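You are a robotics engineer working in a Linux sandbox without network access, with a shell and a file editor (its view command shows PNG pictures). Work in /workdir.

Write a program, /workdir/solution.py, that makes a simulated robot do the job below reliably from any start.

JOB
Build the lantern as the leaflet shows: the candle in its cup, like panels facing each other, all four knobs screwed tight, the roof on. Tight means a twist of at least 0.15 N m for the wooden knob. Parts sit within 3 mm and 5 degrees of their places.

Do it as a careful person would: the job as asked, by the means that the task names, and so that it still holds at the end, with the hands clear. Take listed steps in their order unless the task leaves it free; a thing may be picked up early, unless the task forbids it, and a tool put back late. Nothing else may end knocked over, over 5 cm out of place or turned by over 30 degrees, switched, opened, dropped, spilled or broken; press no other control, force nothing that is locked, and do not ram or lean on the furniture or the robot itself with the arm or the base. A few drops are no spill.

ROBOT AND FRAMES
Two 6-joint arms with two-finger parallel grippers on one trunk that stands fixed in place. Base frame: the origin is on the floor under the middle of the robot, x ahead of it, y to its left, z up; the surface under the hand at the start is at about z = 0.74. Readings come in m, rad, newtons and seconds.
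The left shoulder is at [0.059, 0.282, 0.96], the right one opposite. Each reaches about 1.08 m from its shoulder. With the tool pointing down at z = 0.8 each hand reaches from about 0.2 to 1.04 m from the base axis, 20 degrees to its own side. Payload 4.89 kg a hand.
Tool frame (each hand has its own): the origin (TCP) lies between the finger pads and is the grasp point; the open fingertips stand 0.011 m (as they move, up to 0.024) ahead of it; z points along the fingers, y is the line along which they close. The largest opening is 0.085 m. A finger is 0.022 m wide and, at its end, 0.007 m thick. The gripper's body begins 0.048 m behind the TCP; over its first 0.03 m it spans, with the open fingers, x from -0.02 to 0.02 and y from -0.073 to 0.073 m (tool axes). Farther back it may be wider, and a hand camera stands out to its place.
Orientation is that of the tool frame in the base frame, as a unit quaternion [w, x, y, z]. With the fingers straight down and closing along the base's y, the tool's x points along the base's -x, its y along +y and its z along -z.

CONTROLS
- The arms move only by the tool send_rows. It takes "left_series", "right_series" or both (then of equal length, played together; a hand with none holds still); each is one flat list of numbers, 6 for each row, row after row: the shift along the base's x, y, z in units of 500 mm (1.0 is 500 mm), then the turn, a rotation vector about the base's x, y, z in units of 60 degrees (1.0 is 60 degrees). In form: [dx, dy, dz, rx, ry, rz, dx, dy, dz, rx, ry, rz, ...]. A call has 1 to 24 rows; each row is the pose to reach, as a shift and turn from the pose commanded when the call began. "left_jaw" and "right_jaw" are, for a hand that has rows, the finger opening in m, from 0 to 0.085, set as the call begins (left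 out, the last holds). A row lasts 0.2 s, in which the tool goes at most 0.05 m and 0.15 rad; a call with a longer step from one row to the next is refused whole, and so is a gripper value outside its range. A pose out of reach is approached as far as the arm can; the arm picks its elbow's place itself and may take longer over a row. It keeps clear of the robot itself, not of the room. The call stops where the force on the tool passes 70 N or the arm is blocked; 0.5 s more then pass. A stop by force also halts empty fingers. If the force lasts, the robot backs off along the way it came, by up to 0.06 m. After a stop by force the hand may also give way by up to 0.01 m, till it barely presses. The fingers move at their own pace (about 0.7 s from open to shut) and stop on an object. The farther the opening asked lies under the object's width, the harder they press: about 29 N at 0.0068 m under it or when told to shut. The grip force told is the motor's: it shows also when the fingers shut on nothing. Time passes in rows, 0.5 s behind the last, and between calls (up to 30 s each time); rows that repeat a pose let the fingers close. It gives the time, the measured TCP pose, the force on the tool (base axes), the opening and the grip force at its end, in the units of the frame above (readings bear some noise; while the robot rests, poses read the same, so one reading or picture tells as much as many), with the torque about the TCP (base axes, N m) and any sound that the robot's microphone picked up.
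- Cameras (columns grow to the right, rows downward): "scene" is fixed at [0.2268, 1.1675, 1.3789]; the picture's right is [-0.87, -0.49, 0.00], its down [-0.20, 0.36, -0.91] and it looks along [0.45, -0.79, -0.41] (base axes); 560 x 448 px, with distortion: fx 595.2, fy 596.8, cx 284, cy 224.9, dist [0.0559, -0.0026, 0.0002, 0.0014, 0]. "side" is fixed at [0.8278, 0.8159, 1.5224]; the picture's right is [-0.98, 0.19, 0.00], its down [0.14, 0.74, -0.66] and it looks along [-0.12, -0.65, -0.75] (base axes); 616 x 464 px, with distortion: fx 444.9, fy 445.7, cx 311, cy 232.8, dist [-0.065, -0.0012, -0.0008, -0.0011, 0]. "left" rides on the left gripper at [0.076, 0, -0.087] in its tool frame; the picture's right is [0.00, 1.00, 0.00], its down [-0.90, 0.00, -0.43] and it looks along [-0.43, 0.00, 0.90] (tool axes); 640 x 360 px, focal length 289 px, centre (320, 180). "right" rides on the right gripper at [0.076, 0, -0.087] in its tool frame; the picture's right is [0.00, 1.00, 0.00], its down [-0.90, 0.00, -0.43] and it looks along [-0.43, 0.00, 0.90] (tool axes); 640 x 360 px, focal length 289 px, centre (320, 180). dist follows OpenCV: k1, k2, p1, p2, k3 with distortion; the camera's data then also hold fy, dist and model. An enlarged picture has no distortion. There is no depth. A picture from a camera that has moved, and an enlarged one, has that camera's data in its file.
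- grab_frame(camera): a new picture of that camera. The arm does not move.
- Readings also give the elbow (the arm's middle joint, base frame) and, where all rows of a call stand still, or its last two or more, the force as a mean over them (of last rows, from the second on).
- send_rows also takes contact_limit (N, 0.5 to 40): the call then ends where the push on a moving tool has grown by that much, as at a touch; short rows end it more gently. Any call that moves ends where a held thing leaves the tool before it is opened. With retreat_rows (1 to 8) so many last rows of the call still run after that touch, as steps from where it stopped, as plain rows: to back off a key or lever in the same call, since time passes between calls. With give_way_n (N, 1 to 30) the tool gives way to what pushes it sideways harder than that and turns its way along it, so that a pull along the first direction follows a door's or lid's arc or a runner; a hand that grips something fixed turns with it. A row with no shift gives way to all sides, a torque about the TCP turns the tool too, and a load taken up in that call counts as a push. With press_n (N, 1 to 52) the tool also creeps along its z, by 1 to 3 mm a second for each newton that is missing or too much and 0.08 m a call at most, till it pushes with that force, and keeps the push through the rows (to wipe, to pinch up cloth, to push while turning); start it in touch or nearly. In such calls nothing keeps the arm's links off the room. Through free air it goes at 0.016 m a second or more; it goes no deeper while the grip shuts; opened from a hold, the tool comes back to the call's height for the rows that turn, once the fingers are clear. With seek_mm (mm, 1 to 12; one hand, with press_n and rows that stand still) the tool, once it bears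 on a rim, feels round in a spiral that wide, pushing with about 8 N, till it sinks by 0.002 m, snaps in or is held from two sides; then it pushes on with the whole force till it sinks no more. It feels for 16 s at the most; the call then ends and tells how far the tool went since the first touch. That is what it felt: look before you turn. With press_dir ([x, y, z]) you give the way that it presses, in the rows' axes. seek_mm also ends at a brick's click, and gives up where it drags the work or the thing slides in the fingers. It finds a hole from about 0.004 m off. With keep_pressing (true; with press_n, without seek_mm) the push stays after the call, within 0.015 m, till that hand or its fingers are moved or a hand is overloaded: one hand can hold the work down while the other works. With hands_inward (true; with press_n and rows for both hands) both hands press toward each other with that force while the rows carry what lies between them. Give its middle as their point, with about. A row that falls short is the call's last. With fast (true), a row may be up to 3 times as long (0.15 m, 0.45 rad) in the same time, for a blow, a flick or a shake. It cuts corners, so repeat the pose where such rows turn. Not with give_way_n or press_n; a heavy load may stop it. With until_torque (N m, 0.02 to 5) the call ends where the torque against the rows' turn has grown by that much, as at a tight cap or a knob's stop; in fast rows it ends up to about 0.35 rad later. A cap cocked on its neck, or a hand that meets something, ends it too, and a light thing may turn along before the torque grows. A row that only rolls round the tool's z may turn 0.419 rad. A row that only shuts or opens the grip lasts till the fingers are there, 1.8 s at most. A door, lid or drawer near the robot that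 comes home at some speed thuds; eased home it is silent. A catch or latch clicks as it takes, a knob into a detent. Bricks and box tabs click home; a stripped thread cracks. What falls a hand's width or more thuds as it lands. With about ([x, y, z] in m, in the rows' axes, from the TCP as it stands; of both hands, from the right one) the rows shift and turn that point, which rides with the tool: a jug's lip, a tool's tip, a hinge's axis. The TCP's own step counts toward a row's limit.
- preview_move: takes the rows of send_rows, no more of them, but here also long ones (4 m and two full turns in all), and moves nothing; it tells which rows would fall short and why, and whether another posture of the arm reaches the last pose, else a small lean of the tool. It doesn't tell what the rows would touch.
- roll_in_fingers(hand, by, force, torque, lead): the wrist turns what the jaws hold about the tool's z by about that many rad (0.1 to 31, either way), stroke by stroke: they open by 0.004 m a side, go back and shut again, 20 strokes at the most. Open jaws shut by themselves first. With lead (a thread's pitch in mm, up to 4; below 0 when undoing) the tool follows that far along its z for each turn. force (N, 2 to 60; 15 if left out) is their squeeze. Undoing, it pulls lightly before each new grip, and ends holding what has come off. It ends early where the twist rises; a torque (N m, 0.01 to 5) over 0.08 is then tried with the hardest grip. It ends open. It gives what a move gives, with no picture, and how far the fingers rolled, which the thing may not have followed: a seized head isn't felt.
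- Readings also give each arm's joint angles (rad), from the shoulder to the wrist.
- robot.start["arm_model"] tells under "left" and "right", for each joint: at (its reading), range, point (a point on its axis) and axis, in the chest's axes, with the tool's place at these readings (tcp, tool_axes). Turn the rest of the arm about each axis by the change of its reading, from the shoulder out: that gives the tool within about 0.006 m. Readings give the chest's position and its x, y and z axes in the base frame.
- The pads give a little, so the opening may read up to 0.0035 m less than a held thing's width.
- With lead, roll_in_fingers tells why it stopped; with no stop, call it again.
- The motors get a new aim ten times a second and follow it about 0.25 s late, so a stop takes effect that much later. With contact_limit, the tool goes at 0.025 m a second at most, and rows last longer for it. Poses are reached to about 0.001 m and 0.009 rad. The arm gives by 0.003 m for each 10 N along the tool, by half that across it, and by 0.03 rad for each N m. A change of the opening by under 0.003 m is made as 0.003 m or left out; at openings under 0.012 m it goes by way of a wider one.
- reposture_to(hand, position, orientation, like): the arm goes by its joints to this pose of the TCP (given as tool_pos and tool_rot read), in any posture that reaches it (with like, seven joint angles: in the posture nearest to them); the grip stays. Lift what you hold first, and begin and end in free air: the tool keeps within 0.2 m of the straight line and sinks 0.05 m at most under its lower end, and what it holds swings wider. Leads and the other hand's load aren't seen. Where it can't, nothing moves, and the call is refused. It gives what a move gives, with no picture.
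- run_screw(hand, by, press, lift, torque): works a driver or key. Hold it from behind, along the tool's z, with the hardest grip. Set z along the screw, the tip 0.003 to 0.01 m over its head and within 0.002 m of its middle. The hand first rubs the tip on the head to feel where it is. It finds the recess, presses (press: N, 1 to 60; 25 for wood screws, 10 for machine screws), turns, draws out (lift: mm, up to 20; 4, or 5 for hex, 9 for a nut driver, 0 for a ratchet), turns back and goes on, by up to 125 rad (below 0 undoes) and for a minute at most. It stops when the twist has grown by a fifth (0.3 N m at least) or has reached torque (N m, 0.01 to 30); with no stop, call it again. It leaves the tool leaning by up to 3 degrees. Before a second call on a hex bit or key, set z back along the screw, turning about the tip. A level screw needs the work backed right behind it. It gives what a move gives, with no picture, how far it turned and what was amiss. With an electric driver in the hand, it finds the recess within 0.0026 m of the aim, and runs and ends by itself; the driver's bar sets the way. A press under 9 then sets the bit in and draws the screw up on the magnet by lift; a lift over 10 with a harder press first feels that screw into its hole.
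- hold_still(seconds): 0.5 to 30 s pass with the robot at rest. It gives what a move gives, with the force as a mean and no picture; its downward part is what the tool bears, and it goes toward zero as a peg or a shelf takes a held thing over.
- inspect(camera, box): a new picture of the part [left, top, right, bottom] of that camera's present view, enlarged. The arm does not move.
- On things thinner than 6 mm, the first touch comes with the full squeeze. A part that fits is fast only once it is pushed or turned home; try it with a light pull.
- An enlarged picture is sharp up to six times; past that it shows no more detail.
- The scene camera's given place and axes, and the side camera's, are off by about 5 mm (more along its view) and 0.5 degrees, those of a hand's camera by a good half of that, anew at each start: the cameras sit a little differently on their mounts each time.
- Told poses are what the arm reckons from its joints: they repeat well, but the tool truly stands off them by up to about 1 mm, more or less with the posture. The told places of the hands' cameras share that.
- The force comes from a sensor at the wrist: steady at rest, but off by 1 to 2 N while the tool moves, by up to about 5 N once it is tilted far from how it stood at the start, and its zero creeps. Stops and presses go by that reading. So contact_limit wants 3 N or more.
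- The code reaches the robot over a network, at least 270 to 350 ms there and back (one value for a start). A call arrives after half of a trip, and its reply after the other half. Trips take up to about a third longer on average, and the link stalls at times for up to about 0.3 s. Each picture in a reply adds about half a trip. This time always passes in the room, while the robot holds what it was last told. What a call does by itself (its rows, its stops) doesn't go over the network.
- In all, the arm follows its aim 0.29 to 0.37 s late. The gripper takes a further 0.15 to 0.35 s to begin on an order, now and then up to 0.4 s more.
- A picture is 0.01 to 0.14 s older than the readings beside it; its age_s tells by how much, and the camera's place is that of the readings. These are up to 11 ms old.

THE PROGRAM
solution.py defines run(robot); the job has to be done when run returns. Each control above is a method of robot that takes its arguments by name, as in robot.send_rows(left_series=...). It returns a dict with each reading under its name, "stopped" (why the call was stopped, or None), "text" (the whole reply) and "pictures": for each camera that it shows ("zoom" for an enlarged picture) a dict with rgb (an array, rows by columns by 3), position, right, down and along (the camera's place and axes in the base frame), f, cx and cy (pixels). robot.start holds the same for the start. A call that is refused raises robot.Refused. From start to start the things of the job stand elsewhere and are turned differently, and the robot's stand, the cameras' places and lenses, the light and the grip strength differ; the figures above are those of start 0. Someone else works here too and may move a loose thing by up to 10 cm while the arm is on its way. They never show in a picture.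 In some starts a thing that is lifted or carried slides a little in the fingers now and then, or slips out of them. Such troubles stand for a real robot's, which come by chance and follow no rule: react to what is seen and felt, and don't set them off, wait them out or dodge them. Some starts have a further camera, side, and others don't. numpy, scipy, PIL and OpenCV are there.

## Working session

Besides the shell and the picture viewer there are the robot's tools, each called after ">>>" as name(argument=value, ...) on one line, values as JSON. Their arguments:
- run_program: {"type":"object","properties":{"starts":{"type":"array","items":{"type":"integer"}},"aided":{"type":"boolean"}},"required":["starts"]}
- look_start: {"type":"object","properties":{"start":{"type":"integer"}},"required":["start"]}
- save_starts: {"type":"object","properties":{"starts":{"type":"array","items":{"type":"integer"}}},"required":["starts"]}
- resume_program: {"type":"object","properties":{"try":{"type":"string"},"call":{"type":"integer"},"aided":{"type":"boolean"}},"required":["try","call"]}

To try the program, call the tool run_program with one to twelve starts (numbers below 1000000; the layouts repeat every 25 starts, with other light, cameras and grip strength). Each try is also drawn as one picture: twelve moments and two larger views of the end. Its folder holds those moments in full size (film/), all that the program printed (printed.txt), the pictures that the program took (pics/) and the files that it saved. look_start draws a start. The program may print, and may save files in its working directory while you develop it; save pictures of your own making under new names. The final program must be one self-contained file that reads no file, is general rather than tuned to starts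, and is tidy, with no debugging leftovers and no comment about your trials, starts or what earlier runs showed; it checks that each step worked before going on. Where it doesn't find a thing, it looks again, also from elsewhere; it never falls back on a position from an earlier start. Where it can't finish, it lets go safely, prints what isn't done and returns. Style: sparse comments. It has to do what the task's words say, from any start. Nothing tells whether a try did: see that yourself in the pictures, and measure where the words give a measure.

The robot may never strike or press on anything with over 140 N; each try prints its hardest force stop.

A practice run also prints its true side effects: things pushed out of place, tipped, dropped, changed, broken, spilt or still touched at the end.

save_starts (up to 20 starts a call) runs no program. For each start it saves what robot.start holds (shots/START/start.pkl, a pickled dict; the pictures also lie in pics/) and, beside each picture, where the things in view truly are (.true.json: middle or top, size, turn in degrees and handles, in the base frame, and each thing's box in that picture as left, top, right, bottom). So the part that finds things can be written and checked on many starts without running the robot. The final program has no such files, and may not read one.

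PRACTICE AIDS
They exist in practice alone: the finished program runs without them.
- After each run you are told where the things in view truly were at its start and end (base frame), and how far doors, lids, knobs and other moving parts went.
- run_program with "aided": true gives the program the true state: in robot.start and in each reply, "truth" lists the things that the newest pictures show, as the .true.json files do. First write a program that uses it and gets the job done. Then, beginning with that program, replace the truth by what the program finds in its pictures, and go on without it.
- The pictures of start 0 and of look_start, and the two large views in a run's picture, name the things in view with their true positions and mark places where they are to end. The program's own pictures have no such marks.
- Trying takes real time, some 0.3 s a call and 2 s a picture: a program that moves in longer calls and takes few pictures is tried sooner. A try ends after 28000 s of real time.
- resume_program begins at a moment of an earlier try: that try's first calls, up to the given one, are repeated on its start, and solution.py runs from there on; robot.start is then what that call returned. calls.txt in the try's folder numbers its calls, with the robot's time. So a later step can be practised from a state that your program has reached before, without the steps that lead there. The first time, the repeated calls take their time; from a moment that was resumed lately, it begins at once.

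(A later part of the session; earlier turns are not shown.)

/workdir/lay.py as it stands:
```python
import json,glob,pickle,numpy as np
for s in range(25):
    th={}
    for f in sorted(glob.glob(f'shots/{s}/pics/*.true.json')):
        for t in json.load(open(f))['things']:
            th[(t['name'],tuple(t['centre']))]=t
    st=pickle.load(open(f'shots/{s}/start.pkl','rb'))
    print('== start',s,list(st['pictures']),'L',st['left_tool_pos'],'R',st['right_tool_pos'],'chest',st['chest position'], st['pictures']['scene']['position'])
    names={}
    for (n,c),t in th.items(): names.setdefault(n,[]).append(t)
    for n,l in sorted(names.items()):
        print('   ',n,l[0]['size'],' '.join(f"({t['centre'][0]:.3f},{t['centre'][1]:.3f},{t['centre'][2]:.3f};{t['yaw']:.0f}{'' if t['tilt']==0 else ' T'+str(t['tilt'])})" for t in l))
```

```bash
cd /workdir; python3 -c "
from PIL import Image
import pickle, numpy as np
for name,cam in (('scene','scene'),('side','side')):
    ims=[]
    for s in range(0,12):
        st=pickle.load(open(f'shots/{s}/start.pkl','rb'))
        im=Image.fromarray(st['pictures'][cam]['rgb']).resize((560,448))
        ims.append(im)
    W=Image.new('RGB',(560*4,448*3))
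    for i,im in enumerate(ims): W.paste(im,((i%4)*560,(i//4)*448))
    W.save(f'm_{name}.png')
"
cat > solution.py <<'E'
import numpy as np
def run(robot):
    print([m for m in dir(robot) if not m.startswith('_')])
    r=robot.inspect(camera='scene', box=[60,110,240,290])
    print(r['text'])
    print({k:v for k,v in r['pictures']['zoom'].items() if k!='rgb'}, r['pictures']['zoom']['rgb'].shape)
    r=robot.inspect(camera='scene', box=[120,130,220,230])
    r=robot.inspect(camera='scene', box=[70,140,170,240])
    r=robot.inspect(camera='scene', box=[100,200,200,300])
    r=robot.inspect(camera='side', box=[150,140,330,330])
    r=robot.inspect(camera='side', box=[230,330,340,430])
    r=robot.inspect(camera='right', box=[130,170,350,360])
    r=robot.grab_frame(camera='right')
    print(r['text'])
    print(r.keys())
    import json
    print(json.dumps(robot.start.get('truth'),indent=0))
E
```

```text
(no output)
```

>>> run_program(starts=[0], aided=true)

```text
start 0: the program ran to its end; ended at 4 s after 8 calls; force stops 0; side effects: none; picture: runs/003_start0/film.png
truly, at the start (base frame, m): lantern base middle [0.887, 0.13, 0.815], turned -97.0 degrees; candle cup middle [0.637, 0.151, 0.749], turned 94.0 degrees; flameless candle middle [0.747, 0.188, 0.778], turned -22.0 degrees; corner post middle [0.761, 0.482, 0.795], turned -102.0 degrees; corner post middle [0.785, 0.545, 0.795], turned -81.0 degrees; corner post middle [0.978, 0.347, 0.795], turned -100.0 degrees; corner post middle [0.858, 0.547, 0.795], turned -116.0 degrees; arched panel middle [0.762, 0.315, 0.799], turned -90.0 degrees; crossed panel middle [0.804, 0.315, 0.799], turned -90.0 degrees; arched panel middle [0.846, 0.315, 0.799], turned -90.0 degrees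; crossed panel middle [0.888, 0.315, 0.799], turned -90.0 degrees; top frame middle [0.998, -0.127, 0.746], turned 180.0 degrees; lantern roof middle [0.797, -0.12, 0.771], turned 57.0 degrees; wooden knob middle [0.967, -0.256, 0.753], turned -32.0 degrees; wooden knob middle [0.888, -0.293, 0.753], turned 81.0 degrees; wooden knob middle [0.802, -0.31, 0.753], turned 140.0 degrees
truly, at the end (base frame, m): lantern base middle [0.887, 0.13, 0.815], turned -97.0 degrees; candle cup middle [0.637, 0.151, 0.749], turned 94.0 degrees; flameless candle middle [0.747, 0.188, 0.778], turned -22.0 degrees; corner post middle [0.761, 0.482, 0.795], turned -102.0 degrees; corner post middle [0.785, 0.545, 0.795], turned -81.0 degrees; corner post middle [0.978, 0.347, 0.795], turned -100.0 degrees; corner post middle [0.858, 0.547, 0.795], turned -116.0 degrees; arched panel middle [0.762, 0.315, 0.799], turned -90.0 degrees; crossed panel middle [0.804, 0.315, 0.799], turned -90.0 degrees; arched panel middle [0.846, 0.315, 0.799], turned -90.0 degrees; crossed panel middle [0.888, 0.315, 0.799], turned -90.0 degrees; top frame middle [0.998, -0.127, 0.746], turned 180.0 degrees; lantern roof middle [0.797, -0.12, 0.771], turned 57.0 degrees; wooden knob middle [0.967, -0.256, 0.753], turned -32.0 degrees; wooden knob middle [0.888, -0.293, 0.753], turned 81.0 degrees; wooden knob middle [0.802, -0.31, 0.753], turned 140.0 degrees
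45, 560, 3)
taken
dict_keys(['stopped', 'text', 'taken', 'truth', 'pictures'])
[
{
"name": "lantern base",
"centre": [
0.887,
0.13,
0.815
],
"size": [
0.16,
0.16,
0.15
],
"yaw": -97.0,
"tilt": 0,
"foot_top_z": [
0.74,
0.89
]
},
{
"name": "candle cup",
"centre": [
0.637,
0.151,
0.749
],
"size": [
0.052,
0.052,
0.018
],
"yaw": 94.0,
"tilt": 0,
"foot_top_z": [
0.74,
0.758
]
},
{
"name": "flameless candle",
"centre": [
0.747,
0.188,
0.778
],
"size": [
0.042,
0.042,
0.076
],
"yaw": -22.0,
"tilt": 0,
"foot_top_z": [
0.74,
0.816
]
},
{
"name": "corner post",
"centre": [
0.761,
0.482,
0.795
],
"size": [
0.024,
0.024,
0.11
],
"yaw": -102.0,
"tilt": 0,
"foot_top_z": [
0.74,
0.85
]
},
{
"name": "corner post",
"centre": [
0.785,
0.545,
0.795
],
"size": [
0.024,
0.024,
0.11
],
"yaw": -81.0,
"tilt": 0,
"foot_top_z": [
0.74,
0.85
]
},
{
"name": "corner post",
"centre": [
0.978,
0.347,
0.795
],
"size": [
0.024,
0.024,
0.11
],
"yaw": -100.0,
"tilt": 0,
"foot_top_z": [
0.74,
0.85
]
},
{
"name": "corner post",
"centre": [
0.858,
0.547,
0.795
],
"size": [
0.024,
0.024,
0.11
],
"yaw": -116.0,
"tilt": 0,
"foot_top_z": [
0.74,
0.85
]
},
{
"name": "arched panel",
"centre": [
0.762,
0.315,
0.799
],
"size": [
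0.093,
0.006,
0.105
],
"yaw": -90.0,
"tilt": 0,
"foot_top_z": [
0.746,
0.851
]
},
{
"name": "crossed panel",
"centre": [
0.804,
0.315,
0.799
],
"size": [
0.093,
0.006,
0.105
],
"yaw": -90.0,
"tilt": 0,
"foot_top_z": [
0.746,
0.851
]
},
{
"name": "arched panel",
"centre": [
0.846,
0.315,
0.799
],
"size": [
0.093,
0.006,
0.105
],
"yaw": -90.0,
"tilt": 0,
"foot_top_z": [
0.746,
0.851
]
},
{
"name": "crossed panel",
"centre": [
0.888,
0.315,
0.799
],
"size": [
0.093,
0.006,
0.105
],
"yaw": -90.0,
"tilt": 0,
"foot_top_z": [
0.746,
0.851
]
},
{
"name": "top frame",
"centre": [
0.998,
-0.127,
0.746
],
"size": [
0.15,
0.15,
0.012
],
"yaw": 180.0,
"tilt": 0,
"foot_top_z": [
0.74,
0.752
]
},
{
"name": "lantern roof",
"centre": [
0.797,
-0.12,
0.771
],
"size": [
0.076,
0.076,
0.062
],
"yaw": 57.0,
"tilt": 0,
"foot_top_z": [
0.74,
0.802
]
},
{
"name": "wooden knob",
"centre": [
0.967,
-0.256,
0.753
],
"size": [
0.027,
0.027,
0.026
],
"yaw": -32.0,
"tilt": 0,
"foot_top_z": [
0.74,
0.766
]
},
{
"name": "wooden knob",
"centre": [
0.888,
-0.293,
0.753
],
"size": [
0.027,
0.027,
0.026
],
"yaw": 81.0,
"tilt": 0,
"foot_top_z": [
0.74,
0.766
]
},
{
"name": "wooden knob",
"centre": [
0.802,
-0.31,
0.753
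],
"size": [
0.027,
0.027,
0.026
],
"yaw": 140.0,
"tilt": 0,
"foot_top_z": [
0.74,
0.766
]
}
]
```

View /workdir/m_scene.png

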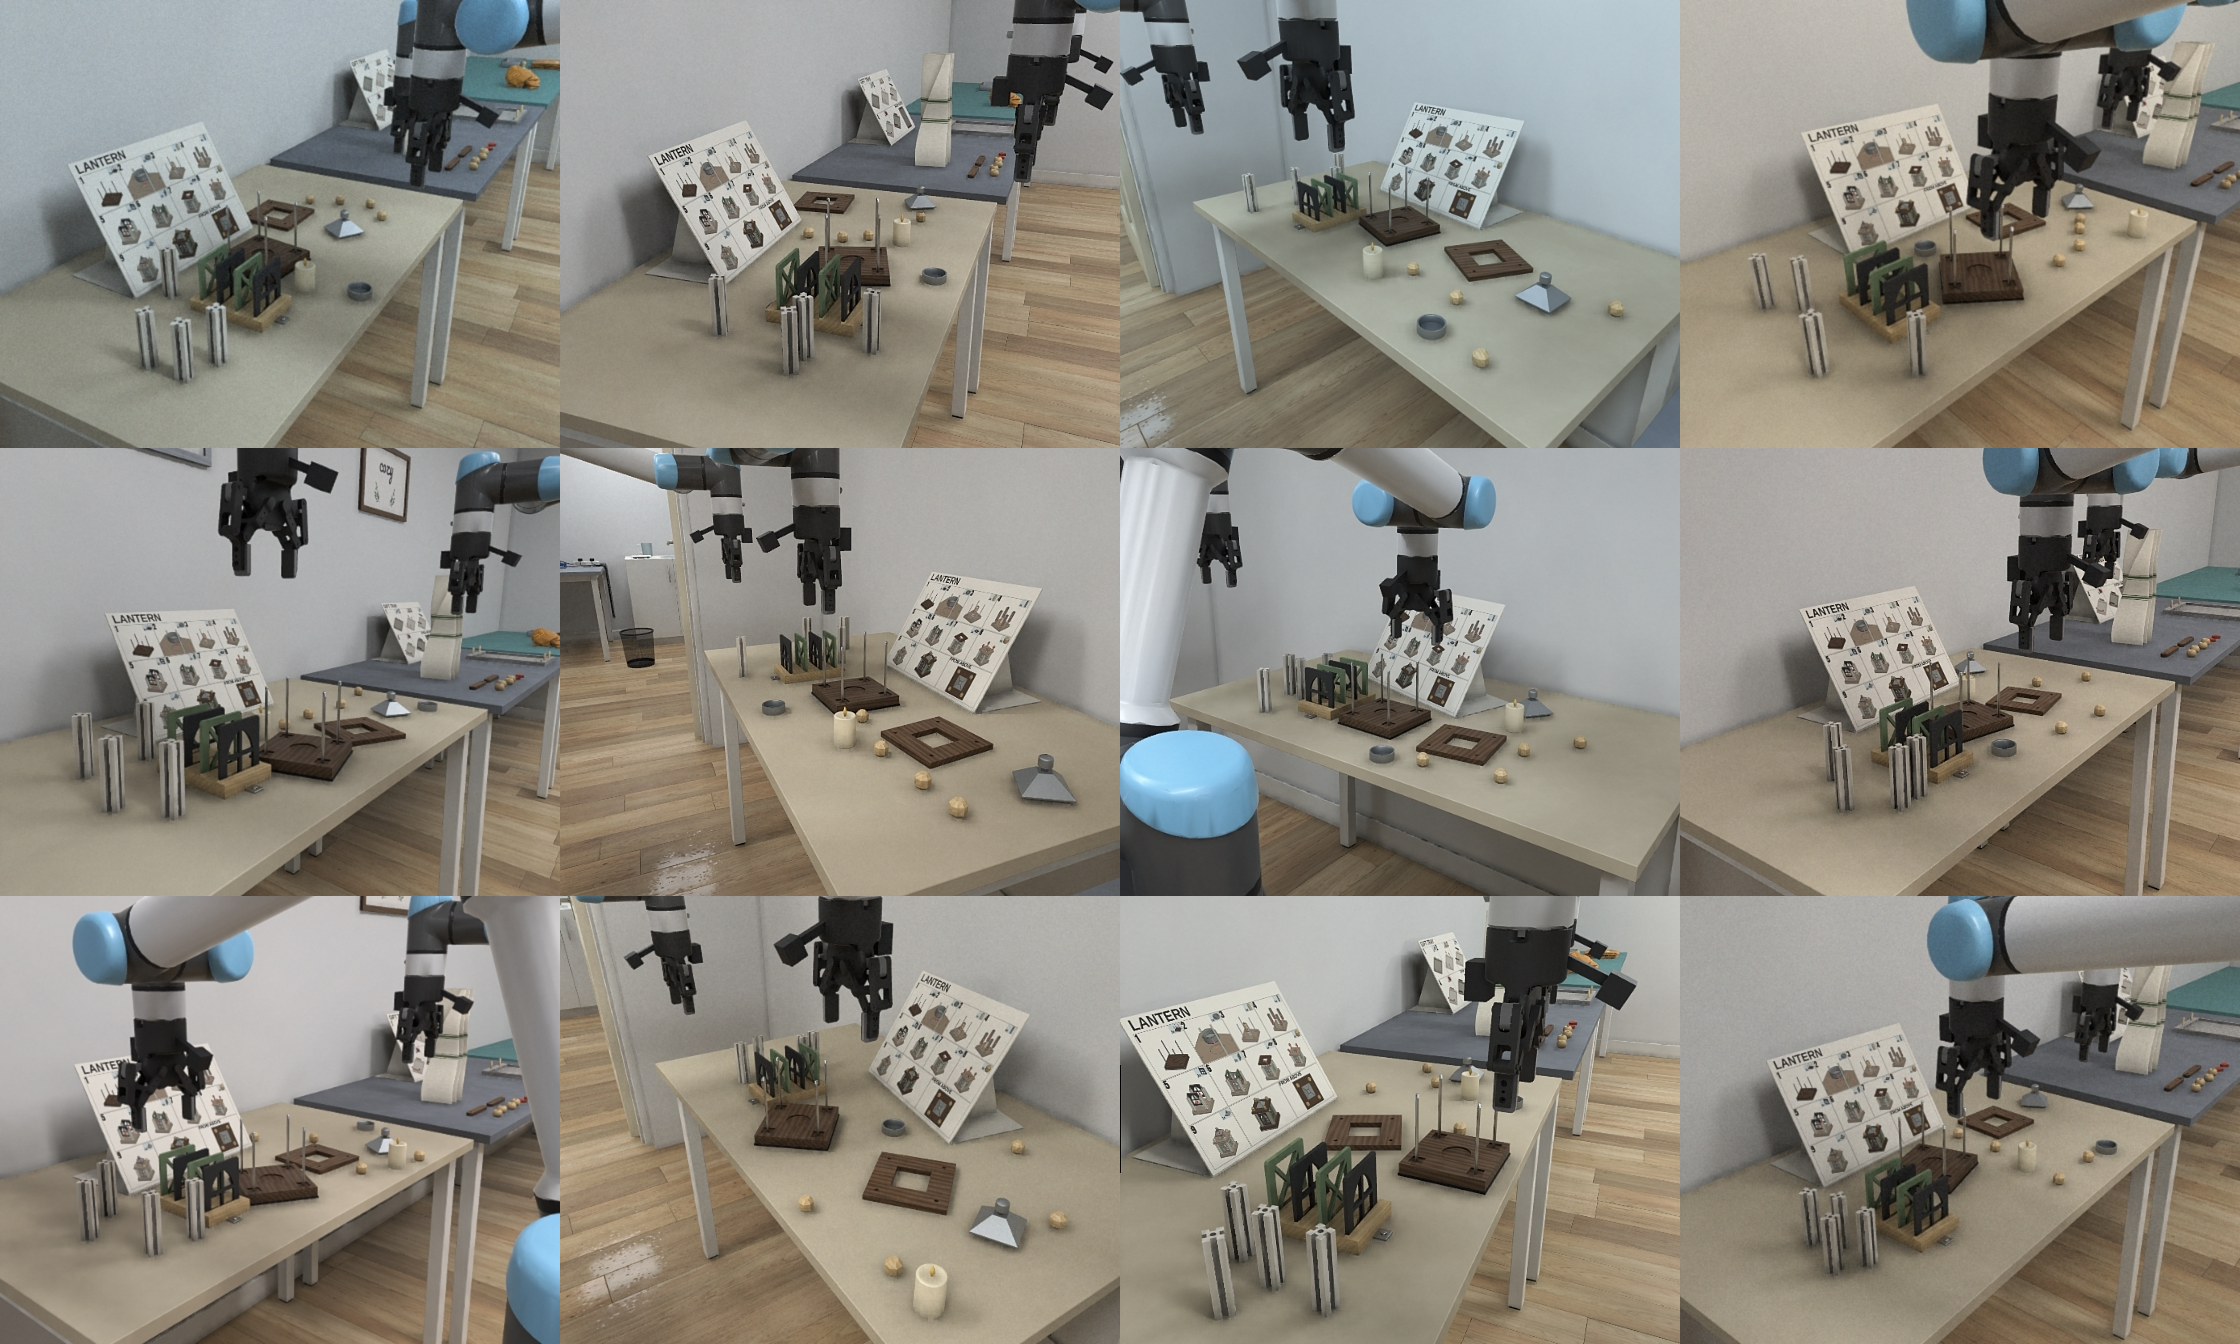

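View /workdir/m_side.png

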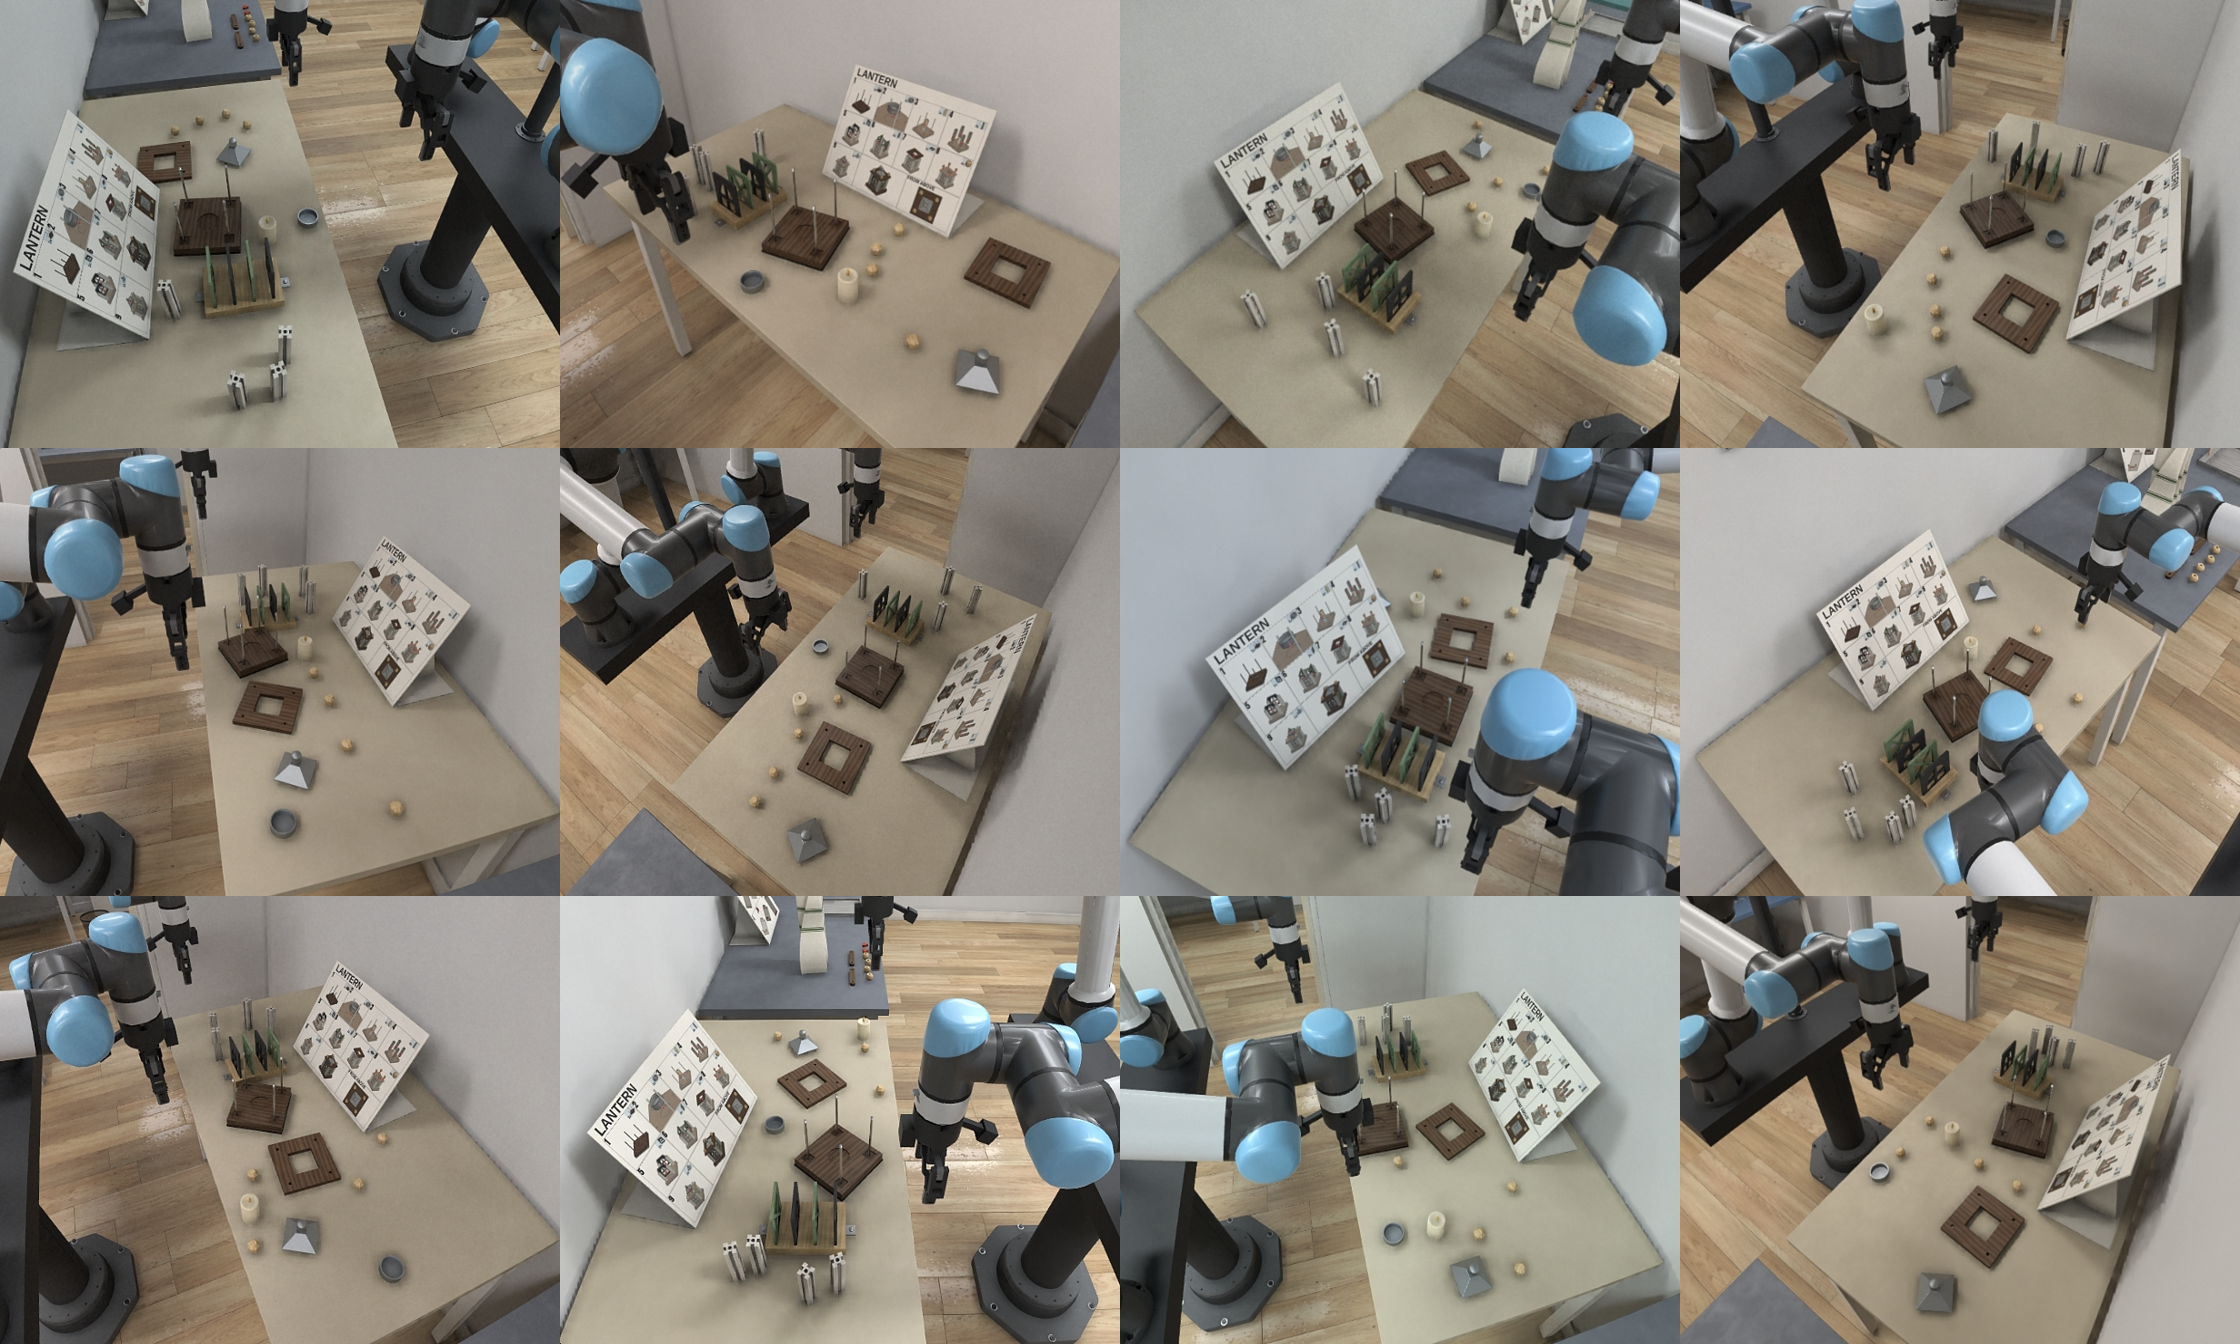

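```bash
cd /workdir; ls -R runs/003_start0 | head -60; head -c 1500 runs/003_start0/printed.txt; cat runs/003_start0/calls.txt
```

```text
runs/003_start0:
calls.txt
film
film.png
pics
printed.txt
solution.py

runs/003_start0/film:
00_0s.png
01_0s.png
02_0s.png
03_0s.png
04_0s.png
05_0s.png
06_4s.png
07_4s.png
08_4s.png
09_4s.png
10_4s.png
11_4s.png

runs/003_start0/pics:
000_left.json
000_left.png
000_right.json
000_right.png
000_scene.json
000_scene.png
000_side.json
000_side.png
001_zoom.json
001_zoom.png
002_zoom.json
002_zoom.png
003_zoom.json
003_zoom.png
004_zoom.json
004_zoom.png
005_zoom.json
005_zoom.png
006_zoom.json
006_zoom.png
007_zoom.json
007_zoom.png
008_right.json
008_right.png
['Refused', 'start']
2.49 times; it has an f, cx and cy of its own
{'position': array([0.2268, 1.1675, 1.3789]), 'right': array([-0.8694, -0.4942,  0.    ]), 'down': array([-0.2029,  0.3569, -0.9118]), 'along': array([ 0.4506, -0.7927, -0.4106]), 'f': 1479.6, 'cx': 611.1, 'cy': 284.1, 'age_s': 0.033} (445, 560, 3)
taken
dict_keys(['stopped', 'text', 'taken', 'truth', 'pictures'])
[
{
"name": "lantern base",
"centre": [
0.887,
0.13,
0.815
],
"size": [
0.16,
0.16,
0.15
],
"yaw": -97.0,
"tilt": 0,
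"foot_top_z": [
0.74,
0.89
]
},
{
"name": "candle cup",
"centre": [
0.637,
0.151,
0.749
],
"size": [
0.052,
0.052,
0.018
],
"yaw": 94.0,
"tilt": 0,
"foot_top_z": [
0.74,
0.758
]
},
{
"name": "flameless candle",
"centre": [
0.747,
0.188,
0.778
],
"size": [
0.042,
0.042,
0.076
],
"yaw": -22.0,
"tilt": 0,
"foot_top_z": [
0.74,
0.816
]
},
{
"name": "corner post",
"centre": [
0.761,
0.482,
0.795
],
"size": [
0.024,
0.024,
0.11
],
"yaw": -102.0,
"tilt": 0,
"foot_top_z": [
0.74,
0.85
]
},
{
"name": "corner post",
"centre": [
0.785,
0.545,
0.795
],
"size": [
0.024,
0.024,
0.11
],
"yaw": -81.0,
"tilt": 0,
"foot_top_z": [
0.74,
0.85
]
},
{
"name": "corner post",
"centre": [
0.978,
0.347,
0.795
],
"size": [
0.024,
0.024,
0.11
],
"yaw": -100.0,
"tilt": 0,
"foot_top_z": [
0.74,
0.85
]
},
{
"name": "corner post",
"centre": [
0.858,
0.547,
0.795
],
"size": [
0.024,
0.024,
0.11
],
"yaw": -116.0,
"tilt": 0,
"foot_top_z": [
0.74,
0.85
]
},
{
"name": "arched panel",
"centre": [
0.762,
0.315,
0.799
],
"si1 0.2 s inspect
2 0.7 s inspect
3 1.2 s inspect
4 1.7 s inspect
5 2.2 s inspect
6 2.7 s inspect
7 3.2 s inspect
8 3.7 s grab_frame
```

```bash
cd /workdir; cat > mont.py <<'E'
import sys
from PIL import Image
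def mont(files,out,cols=3,scale=1.0):
    ims=[Image.open(f).convert('RGB') for f in files]
    w=max(i.width for i in ims);h=max(i.height for i in ims)
    rows=(len(ims)+cols-1)//cols
    W=Image.new('RGB',(w*cols,h*rows))
    for k,i in enumerate(ims): W.paste(i,((k%cols)*w,(k//cols)*h))
    if scale!=1: W=W.resize((int(W.width*scale),int(W.height*scale)),Image.LANCZOS)
    W.save(out)
if __name__=='__main__':
    mont(sys.argv[4:],sys.argv[1],int(sys.argv[2]),float(sys.argv[3]))
E
python3 mont.py m.png 3 1 runs/003_start0/pics/00[2-7]_zoom.png; cat runs/003_start0/pics/007_zoom.json
```

```text
{"position": [0.5645, -0.0868, 1.091], "right": [0.0002, 1.0, -0.0008], "down": [0.9034, 0.0001, 0.4289], "along": [0.4289, -0.0009, -0.9034], "f": 548.2, "cx": 471.6, "cy": 18.9, "age_s": 0.018}
```

View /workdir/m.png

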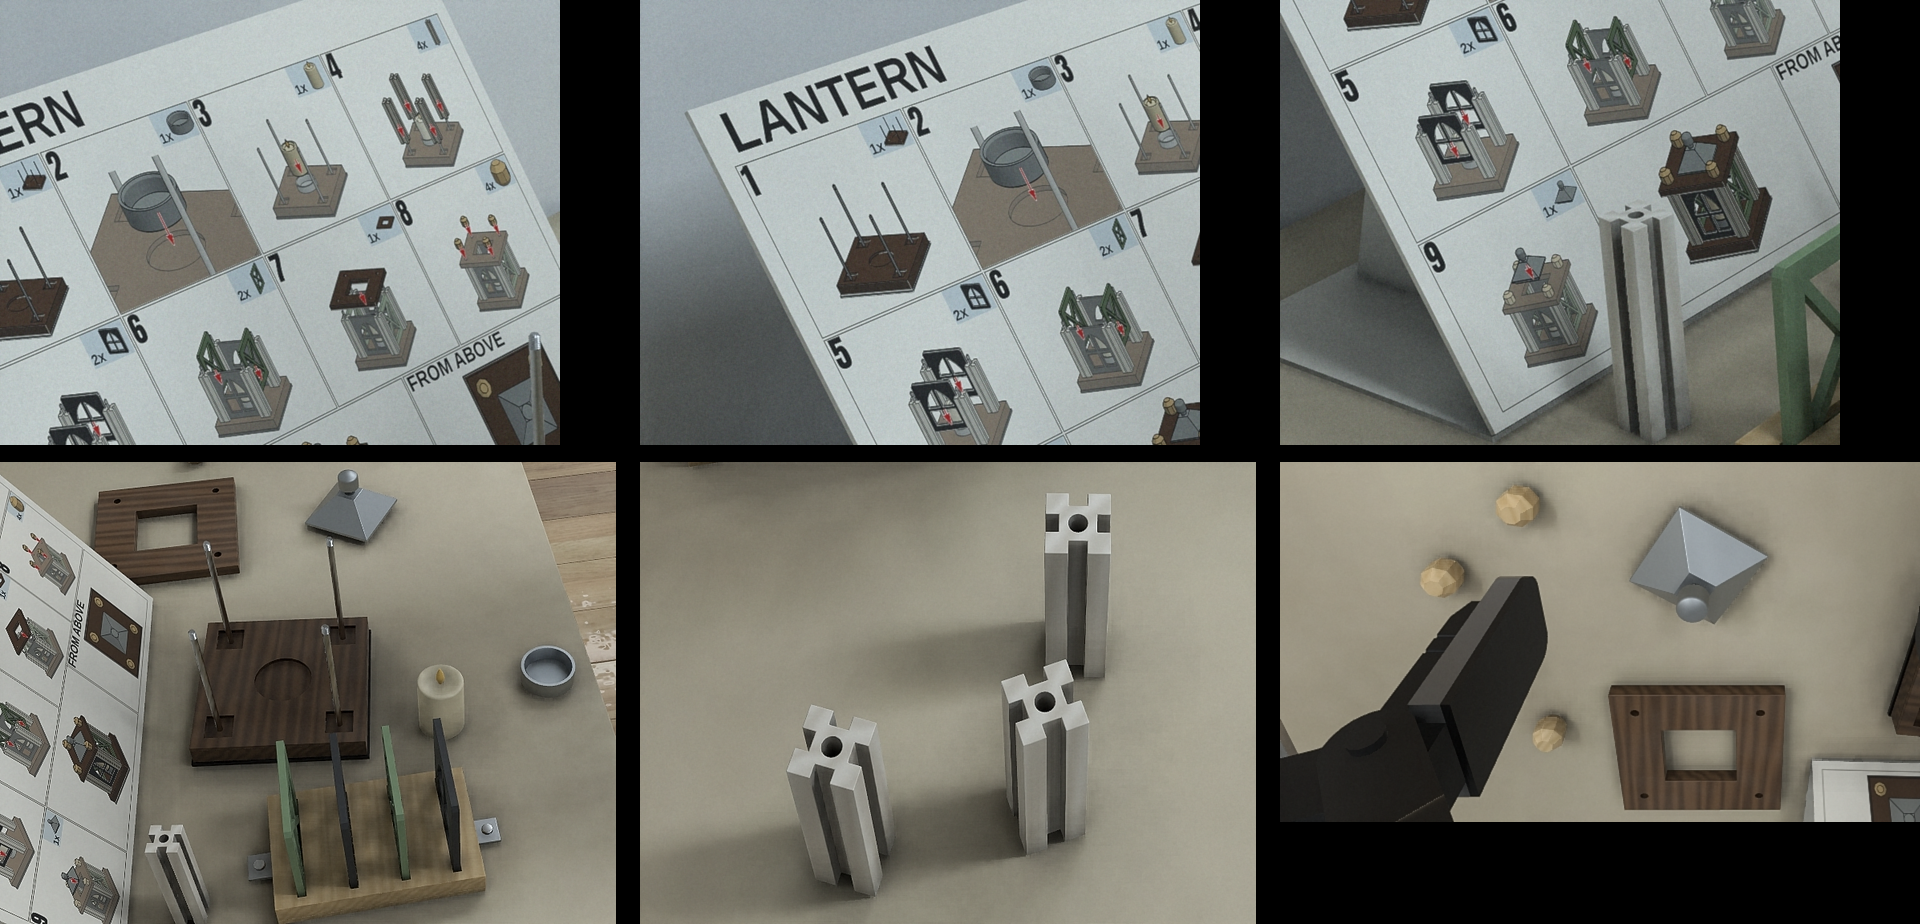

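```bash
mkdir -p /workdir/dev && cd /workdir
cat > dev/kin.py <<'E'
import numpy as np
from scipy.spatial.transform import Rotation as Rot
DOWN=np.diag([-1.,1.,-1.])
def rz(a): return Rot.from_rotvec([0,0,a]).as_matrix()
def ry(a): return Rot.from_rotvec([0,a,0]).as_matrix()
def rx(a): return Rot.from_rotvec([a,0,0]).as_matrix()
def ik(hand,p,R):
    s=1 if hand=='left' else -1
    M=np.array([1,s,1.])
    p=p*M; z=R[:,2]*M; x=R[:,0]*M
    w=p-0.2418*z-[0.06,0.42,0.96]
    r=np.hypot(w[0],w[1])
    psi=np.arctan2(w[1],w[0])+np.arcsin(0.134/r)
    f=np.array([np.cos(psi),np.sin(psi),0]); n=np.array([-f[1],f[0],0])
    a=np.cross(z,n); a/=np.linalg.norm(a)
    w1=w-0.1*a
    u,v=w1@f,w1[2]
    d=np.hypot(u,v)
    c=(d*d-0.425**2-0.392**2)/(2*0.425*0.392)
    q4=np.arccos(np.clip(c,-1,1))
    q2=np.arctan2(u,v)-np.arctan2(0.392*np.sin(q4),0.425+0.392*np.cos(q4))
    q5=q2+q4-np.arctan2(-a[2],a@f)
    q6=np.arccos(-z@n)
    q7=np.arctan2(-x@np.cross(a,z),-x@a)
    return np.array([-psi,q2,0,q4,q5,q6,q7]),d
def fk(m,q):
    p=np.array(m['tcp']);R=np.array(m['tool_axes']).T
    for j in range(6,-1,-1):
        ax=np.array(m['axis'][j])
        if not ax.any(): continue
        Q=Rot.from_rotvec(ax/np.linalg.norm(ax)*(q[j]-m['at'][j])).as_matrix()
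        o=np.array(m['point'][j]); p=o+Q@(p-o); R=Q@R
    return p+[0,0,0.96],R
if __name__=='__main__':
    import pickle
    st=pickle.load(open('shots/0/start.pkl','rb'))
    for h in('left','right'):
        m=st['arm_model'][h]
        for k in range(3):
            q=np.array(m['at'])+np.random.uniform(-.5,.5,7)*[1,1,0,1,1,1,3]
            p,R=fk(m,q); print(h,q.round(3),ik(h,p,R)[0].round(3))
E
python3 dev/kin.py
```

```text
left [-0.197 -0.33   0.     1.94   1.402  1.488 -1.334] [-0.198 -0.33   0.     1.941  1.403  1.488 -1.334]
left [ 0.349  0.038  0.     2.188  1.705  1.289 -1.422] [ 0.349  0.038  0.     2.188  1.705  1.29  -1.422]
left [-0.307  0.348  0.     1.462  1.349  1.921  0.058] [-0.307  0.347  0.     1.462  1.35   1.921  0.058]
right [0.271 0.511 0.    1.074 1.507 1.125 0.105] [0.271 0.511 0.    1.074 1.507 1.125 0.105]
right [-0.057 -0.061  0.     1.666  1.428  1.435 -0.797] [-0.057 -0.061  0.     1.667  1.429  1.435 -0.797]
right [0.816 0.079 0.    1.19  1.911 1.075 0.056] [0.816 0.08  0.    1.19  1.911 1.076 0.056]
```

```bash
cd /workdir && cat > dev/ex_lib.py <<'E'
import numpy as np
from scipy.spatial.transform import Rotation as Rot
DOWN=np.diag([-1.,1.,-1.])
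def rz(a): return Rot.from_rotvec([0,0,a]).as_matrix()
def ry(a): return Rot.from_rotvec([0,a,0]).as_matrix()
def rx(a): return Rot.from_rotvec([a,0,0]).as_matrix()
D=np.radians
CAM_T=np.array([0.0763,0,-0.0872]); _a=D(25.48)
CAM_R=np.array([[0,1,0],[-np.cos(_a),0,-np.sin(_a)],[-np.sin(_a),0,np.cos(_a)]]).T
class X:
    def __init__(s,robot):
        s.r=robot; s.last=robot.start; s.n=0
    def pose(s,h):
        q=s.last[h+'_tool_rot']
        return np.array(s.last[h+'_tool_pos']),Rot.from_quat([q[1],q[2],q[3],q[0]]).as_matrix()
    def go(s,h,p,R=None,jaw=None,step=0.04,**kw):
        p0,R0=s.pose(h)
        if R is None: R=R0
        d=np.array(p)-p0; w=Rot.from_matrix(R@R0.T).as_rotvec()
        n=int(max(1,np.ceil(np.linalg.norm(d)/step),np.ceil(np.linalg.norm(w)/0.13)))
        k=int(np.ceil(n/24)); m=int(np.ceil(n/k))
        for c in range(k):
            rows=[np.r_[d/k*(i+1)/m/0.5,w/k*(i+1)/m/D(60)] for i in range(m)]
            a={h+'_series':[float(v) for v in np.ravel(rows)]}
            if jaw is not None: a[h+'_jaw']=jaw
            s.last=s.r.send_rows(**a,**kw)
            if s.last['stopped']: print('STOP',s.last['stopped']); break
        return s.last
    def campose(s,t,dist,az,pitch):
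        R=rz(D(az))@ry(-D(pitch-25.48))@DOWN
        c=np.array(t)-(R@CAM_R)[:,2]*dist
        return c-R@CAM_T,R
    def zoom(s,h,t,size):
        p,R=s.pose(h); c=p+R@CAM_T; v=(R@CAM_R).T@(np.array(t)-c)
        u,w=320+289.3*v[0]/v[2],180+289.3*v[1]/v[2]; hh=289.3*size/v[2]/2; ww=hh*16/9
        box=[int(max(0,u-ww)),int(max(0,w-hh)),int(min(640,u+ww)),int(min(360,w+hh))]
        return s.r.inspect(camera=h,box=box)
E
cat dev/ex_lib.py > solution.py; cat >> solution.py <<'E'
def run(robot):
    x=X(robot)
    r=x.go('left',[0.66,0.40,1.05],DOWN)
    print(r['text']); print(r.keys(), list(r.get('pictures',{})))
    robot.grab_frame(camera='left')
    post=[0.761,0.482,0.85]
    for az,pitch in ((0,10),(0,35),(-50,30),(50,30)):
        p,R=x.campose(post,0.16,az,pitch); x.go('left',p,R); x.zoom('left',post,0.045); robot.grab_frame(camera='left')
    x.go('left',[0.66,0.40,1.05],DOWN)
    pan=[0.762,0.315,0.80]
    for az,pitch in ((0,50),(-60,40)):
        p,R=x.campose(pan,0.26,az,pitch); x.go('left',p,R); x.zoom('left',pan,0.14)
    x.go('left',[0.66,0.30,1.05],DOWN)
    base=[0.887,0.13,0.76]
    for az,pitch in ((-7,30),(-50,30),(-90,20)):
        p,R=x.campose(base,0.30,az,pitch); x.go('left',p,R); x.zoom('left',np.add(base,[0,0,0.03]),0.24)
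        x.zoom('left',base,0.07)
        x.zoom('left',[0.8235,0.080,0.885],0.04)
        x.zoom('left',[0.8235,0.080,0.76],0.06)
    x.go('left',[0.6,0.30,1.1],DOWN)
    r=robot.grab_frame(camera='left')
    p,R=x.campose([1.12,0.15,0.88],0.45,-10,60); x.go('left',p,R)
    robot.grab_frame(camera='left')
    for b in ([220,90,330,160],[320,90,430,160],[220,150,330,220],[320,150,430,220],[220,200,330,270],[320,200,430,270]):
        robot.inspect(camera='left',box=b)
    print(x.last['text'])
    x.go('left',[0.5,0.40,1.1],DOWN)
    for t,size in (([0.802,-0.31,0.753],0.05),([0.797,-0.12,0.771],0.11),([0.637,0.151,0.749],0.07),([0.747,0.188,0.778],0.10)):
        for az,pitch in ((10,15),(30,55)):
            p,R=x.campose(t,0.24,az,pitch); p0,_=x.pose('right')
            x.go('right',[p0[0],p0[1],1.0]); x.go('right',[p[0],p[1],1.0],R); x.go('right',p,R); x.zoom('right',t,size)
    p0,_=x.pose('right');x.go('right',[p0[0],p0[1],1.0])
    t=[0.998,-0.127,0.746]
    for az,pitch in ((0,35),(40,40)):
        p,R=x.campose(t,0.26,az,pitch); x.go('right',p,R); x.zoom('right',t,0.17)
E
```

```text
(no output)
```

>>> run_program(starts=[0])

```text
start 0: the program ran to its end; ended at 111 s after 83 calls; force stops 0; side effects: none; picture: runs/004_start0/film.png
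truly, at the start (base frame, m): lantern base middle [0.887, 0.13, 0.815], turned -97.0 degrees; candle cup middle [0.637, 0.151, 0.749], turned 94.0 degrees; flameless candle middle [0.747, 0.188, 0.778], turned -22.0 degrees; corner post middle [0.761, 0.482, 0.795], turned -102.0 degrees; corner post middle [0.785, 0.545, 0.795], turned -81.0 degrees; corner post middle [0.978, 0.347, 0.795], turned -100.0 degrees; corner post middle [0.858, 0.547, 0.795], turned -116.0 degrees; arched panel middle [0.762, 0.315, 0.799], turned -90.0 degrees; crossed panel middle [0.804, 0.315, 0.799], turned -90.0 degrees; arched panel middle [0.846, 0.315, 0.799], turned -90.0 degrees; crossed panel middle [0.888, 0.315, 0.799], turned -90.0 degrees; top frame middle [0.998, -0.127, 0.746], turned 180.0 degrees; lantern roof middle [0.797, -0.12, 0.771], turned 57.0 degrees; wooden knob middle [0.967, -0.256, 0.753], turned -32.0 degrees; wooden knob middle [0.888, -0.293, 0.753], turned 81.0 degrees; wooden knob middle [0.802, -0.31, 0.753], turned 140.0 degrees
truly, at the end (base frame, m): lantern base middle [0.887, 0.13, 0.815], turned -97.0 degrees; candle cup middle [0.637, 0.151, 0.749], turned 94.0 degrees; flameless candle middle [0.747, 0.188, 0.778], turned -22.0 degrees; corner post middle [0.761, 0.482, 0.795], turned -102.0 degrees; corner post middle [0.785, 0.545, 0.795], turned -81.0 degrees; corner post middle [0.978, 0.347, 0.795], turned -100.0 degrees; corner post middle [0.858, 0.547, 0.795], turned -116.0 degrees; arched panel middle [0.762, 0.315, 0.799], turned -90.0 degrees; crossed panel middle [0.804, 0.315, 0.799], turned -90.0 degrees; arched panel middle [0.846, 0.315, 0.799], turned -90.0 degrees; crossed panel middle [0.888, 0.315, 0.799],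 turned -90.0 degrees; top frame middle [0.998, -0.127, 0.746], turned 180.0 degrees; lantern roof middle [0.797, -0.12, 0.771], turned 57.0 degrees; wooden knob middle [0.967, -0.256, 0.753], turned -32.0 degrees; wooden knob middle [0.888, -0.293, 0.753], turned 81.0 degrees; wooden knob middle [0.802, -0.31, 0.753], turned 140.0 degrees
clock: 2.0
left_tool_pos: [0.6596, 0.4006, 1.0503]
left_tool_rot: [0.0, 0.0, 1.0, 0.0]
left_force: [-0.4, 0.0, -0.9]
left_ft_torque: [-0.02, -0.08, 0.01]
left_grip_width: 0.0853
left_grasp_force: 0.0
left_joint angles: [-0.194, 0.241, 0.0, 1.536, 1.777, 1.571, -0.194]
left_elbow: [0.161, 0.433, 1.3729]
right_tool_pos: [0.6404, -0.086, 1.0035]
right_tool_rot: [-0.001, 0.0, 1.0, 0.0]
right_force: [-0.1, -0.6, 0.5]
right_ft_torque: [0.07, 0.0, 0.0]
right_grip_width: 0.0853
right_grasp_force: 0.0
right_joint angles: [0.321, 0.431, 0.0, 1.398, 1.829, 1.571, 0.319]
right_elbow: [0.2271, -0.357, 1.3461]
left joints allow a turn about the tool's z of: [2.793, -3.142]
chest position: [-0.0002, -0.0001, 0.96]
chest axes: [[1.0, 0.0, 0.0001], [0.0, 1.0, 0.0001], [-0.0001, -0.0001, 1.0]]
dict_keys(['stopped', 'text', 'clock', 'left_tool_pos', 'left_tool_rot', 'left_force', 'left_ft_torque', 'left_grip_width', 'left_grasp_force', 'left_joint angles', 'left_elbow', 'right_tool_pos', 'right_tool_rot', 'right_force', 'right_ft_torque', 'right_grip_width', 'right_grasp_force', 'right_joint angles', 'right_elbow', "left joints allow a turn about the tool's z of", 'chest position', 'chest axes', 'pictures']) []
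clock: 46.0
left_tool_pos: [0.847, 0.1982, 1.0778]
left_tool_rot: [0.29, 0.084, 0.953, -0.026]
left_force: [-0.4, 1.0, -0.1]
left_ft_torque: [-0.11, -0.12, -0.14]
left_grip_width: 0.0853
left_grasp_force: 0.1
left_joint angles: [0.098, 0.517, 0.0, 1.328, 2.436, 1.527, -0.065]
left_elbow: [0.2691, 0.3929, 1.329]
right_tool_pos: [0.6403, -0.0859, 1.0036]
right_tool_rot: [-0.001, 0.0, 1.0, 0.0]
right_force: [-0.7, -0.5, 0.4]
right_ft_torque: [0.06, -0.1, -0.01]
right_grip_width: 0.0853
right_grasp_force: 0.0
right_joint angles: [0.321, 0.431, 0.0, 1.398, 1.829, 1.571, 0.319]
right_elbow: [0.2271, -0.3568, 1.3459]
left joints allow a turn about the tool's z of: [2.967, -3.142]
chest position: [-0.0002, -0.0001, 0.96]
chest axes: [[1.0, -0.0001, 0.0001], [0.0001, 1.0, 0.0001], [-0.0001, -0.0001, 1.0]]
```

```bash
cd /workdir; ls runs/004_start0/pics/*.png | tr '\n' ' ' | sed 's#runs/004_start0/pics/##g'; F=($(ls runs/004_start0/pics/*.png | grep -v 000_)); python3 mont.py m1.png 3 1 ${F[@]:0:12}; python3 mont.py m2.png 3 1 ${F[@]:12:12};  python3 mont.py m3.png 3 1 ${F[@]:24:7}; python3 mont.py m4.png 3 1 ${F[@]:31:12}
```

```text
000_left.png 000_right.png 000_scene.png 000_side.png 002_left.png 004_zoom.png 005_left.png 008_zoom.png 009_left.png 012_zoom.png 013_left.png 015_zoom.png 017_left.png 020_zoom.png 023_zoom.png 027_zoom.png 028_zoom.png 029_zoom.png 030_zoom.png 033_zoom.png 034_zoom.png 035_zoom.png 036_zoom.png 038_zoom.png 039_zoom.png 041_zoom.png 042_zoom.png 044_left.png 047_left.png 048_zoom.png 049_zoom.png 050_zoom.png 051_zoom.png 052_zoom.png 053_zoom.png 059_zoom.png 065_zoom.png 070_zoom.png 075_zoom.png 080_zoom.png 085_zoom.png 090_zoom.png 095_zoom.png 098_zoom.png 101_zoom.png 
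```

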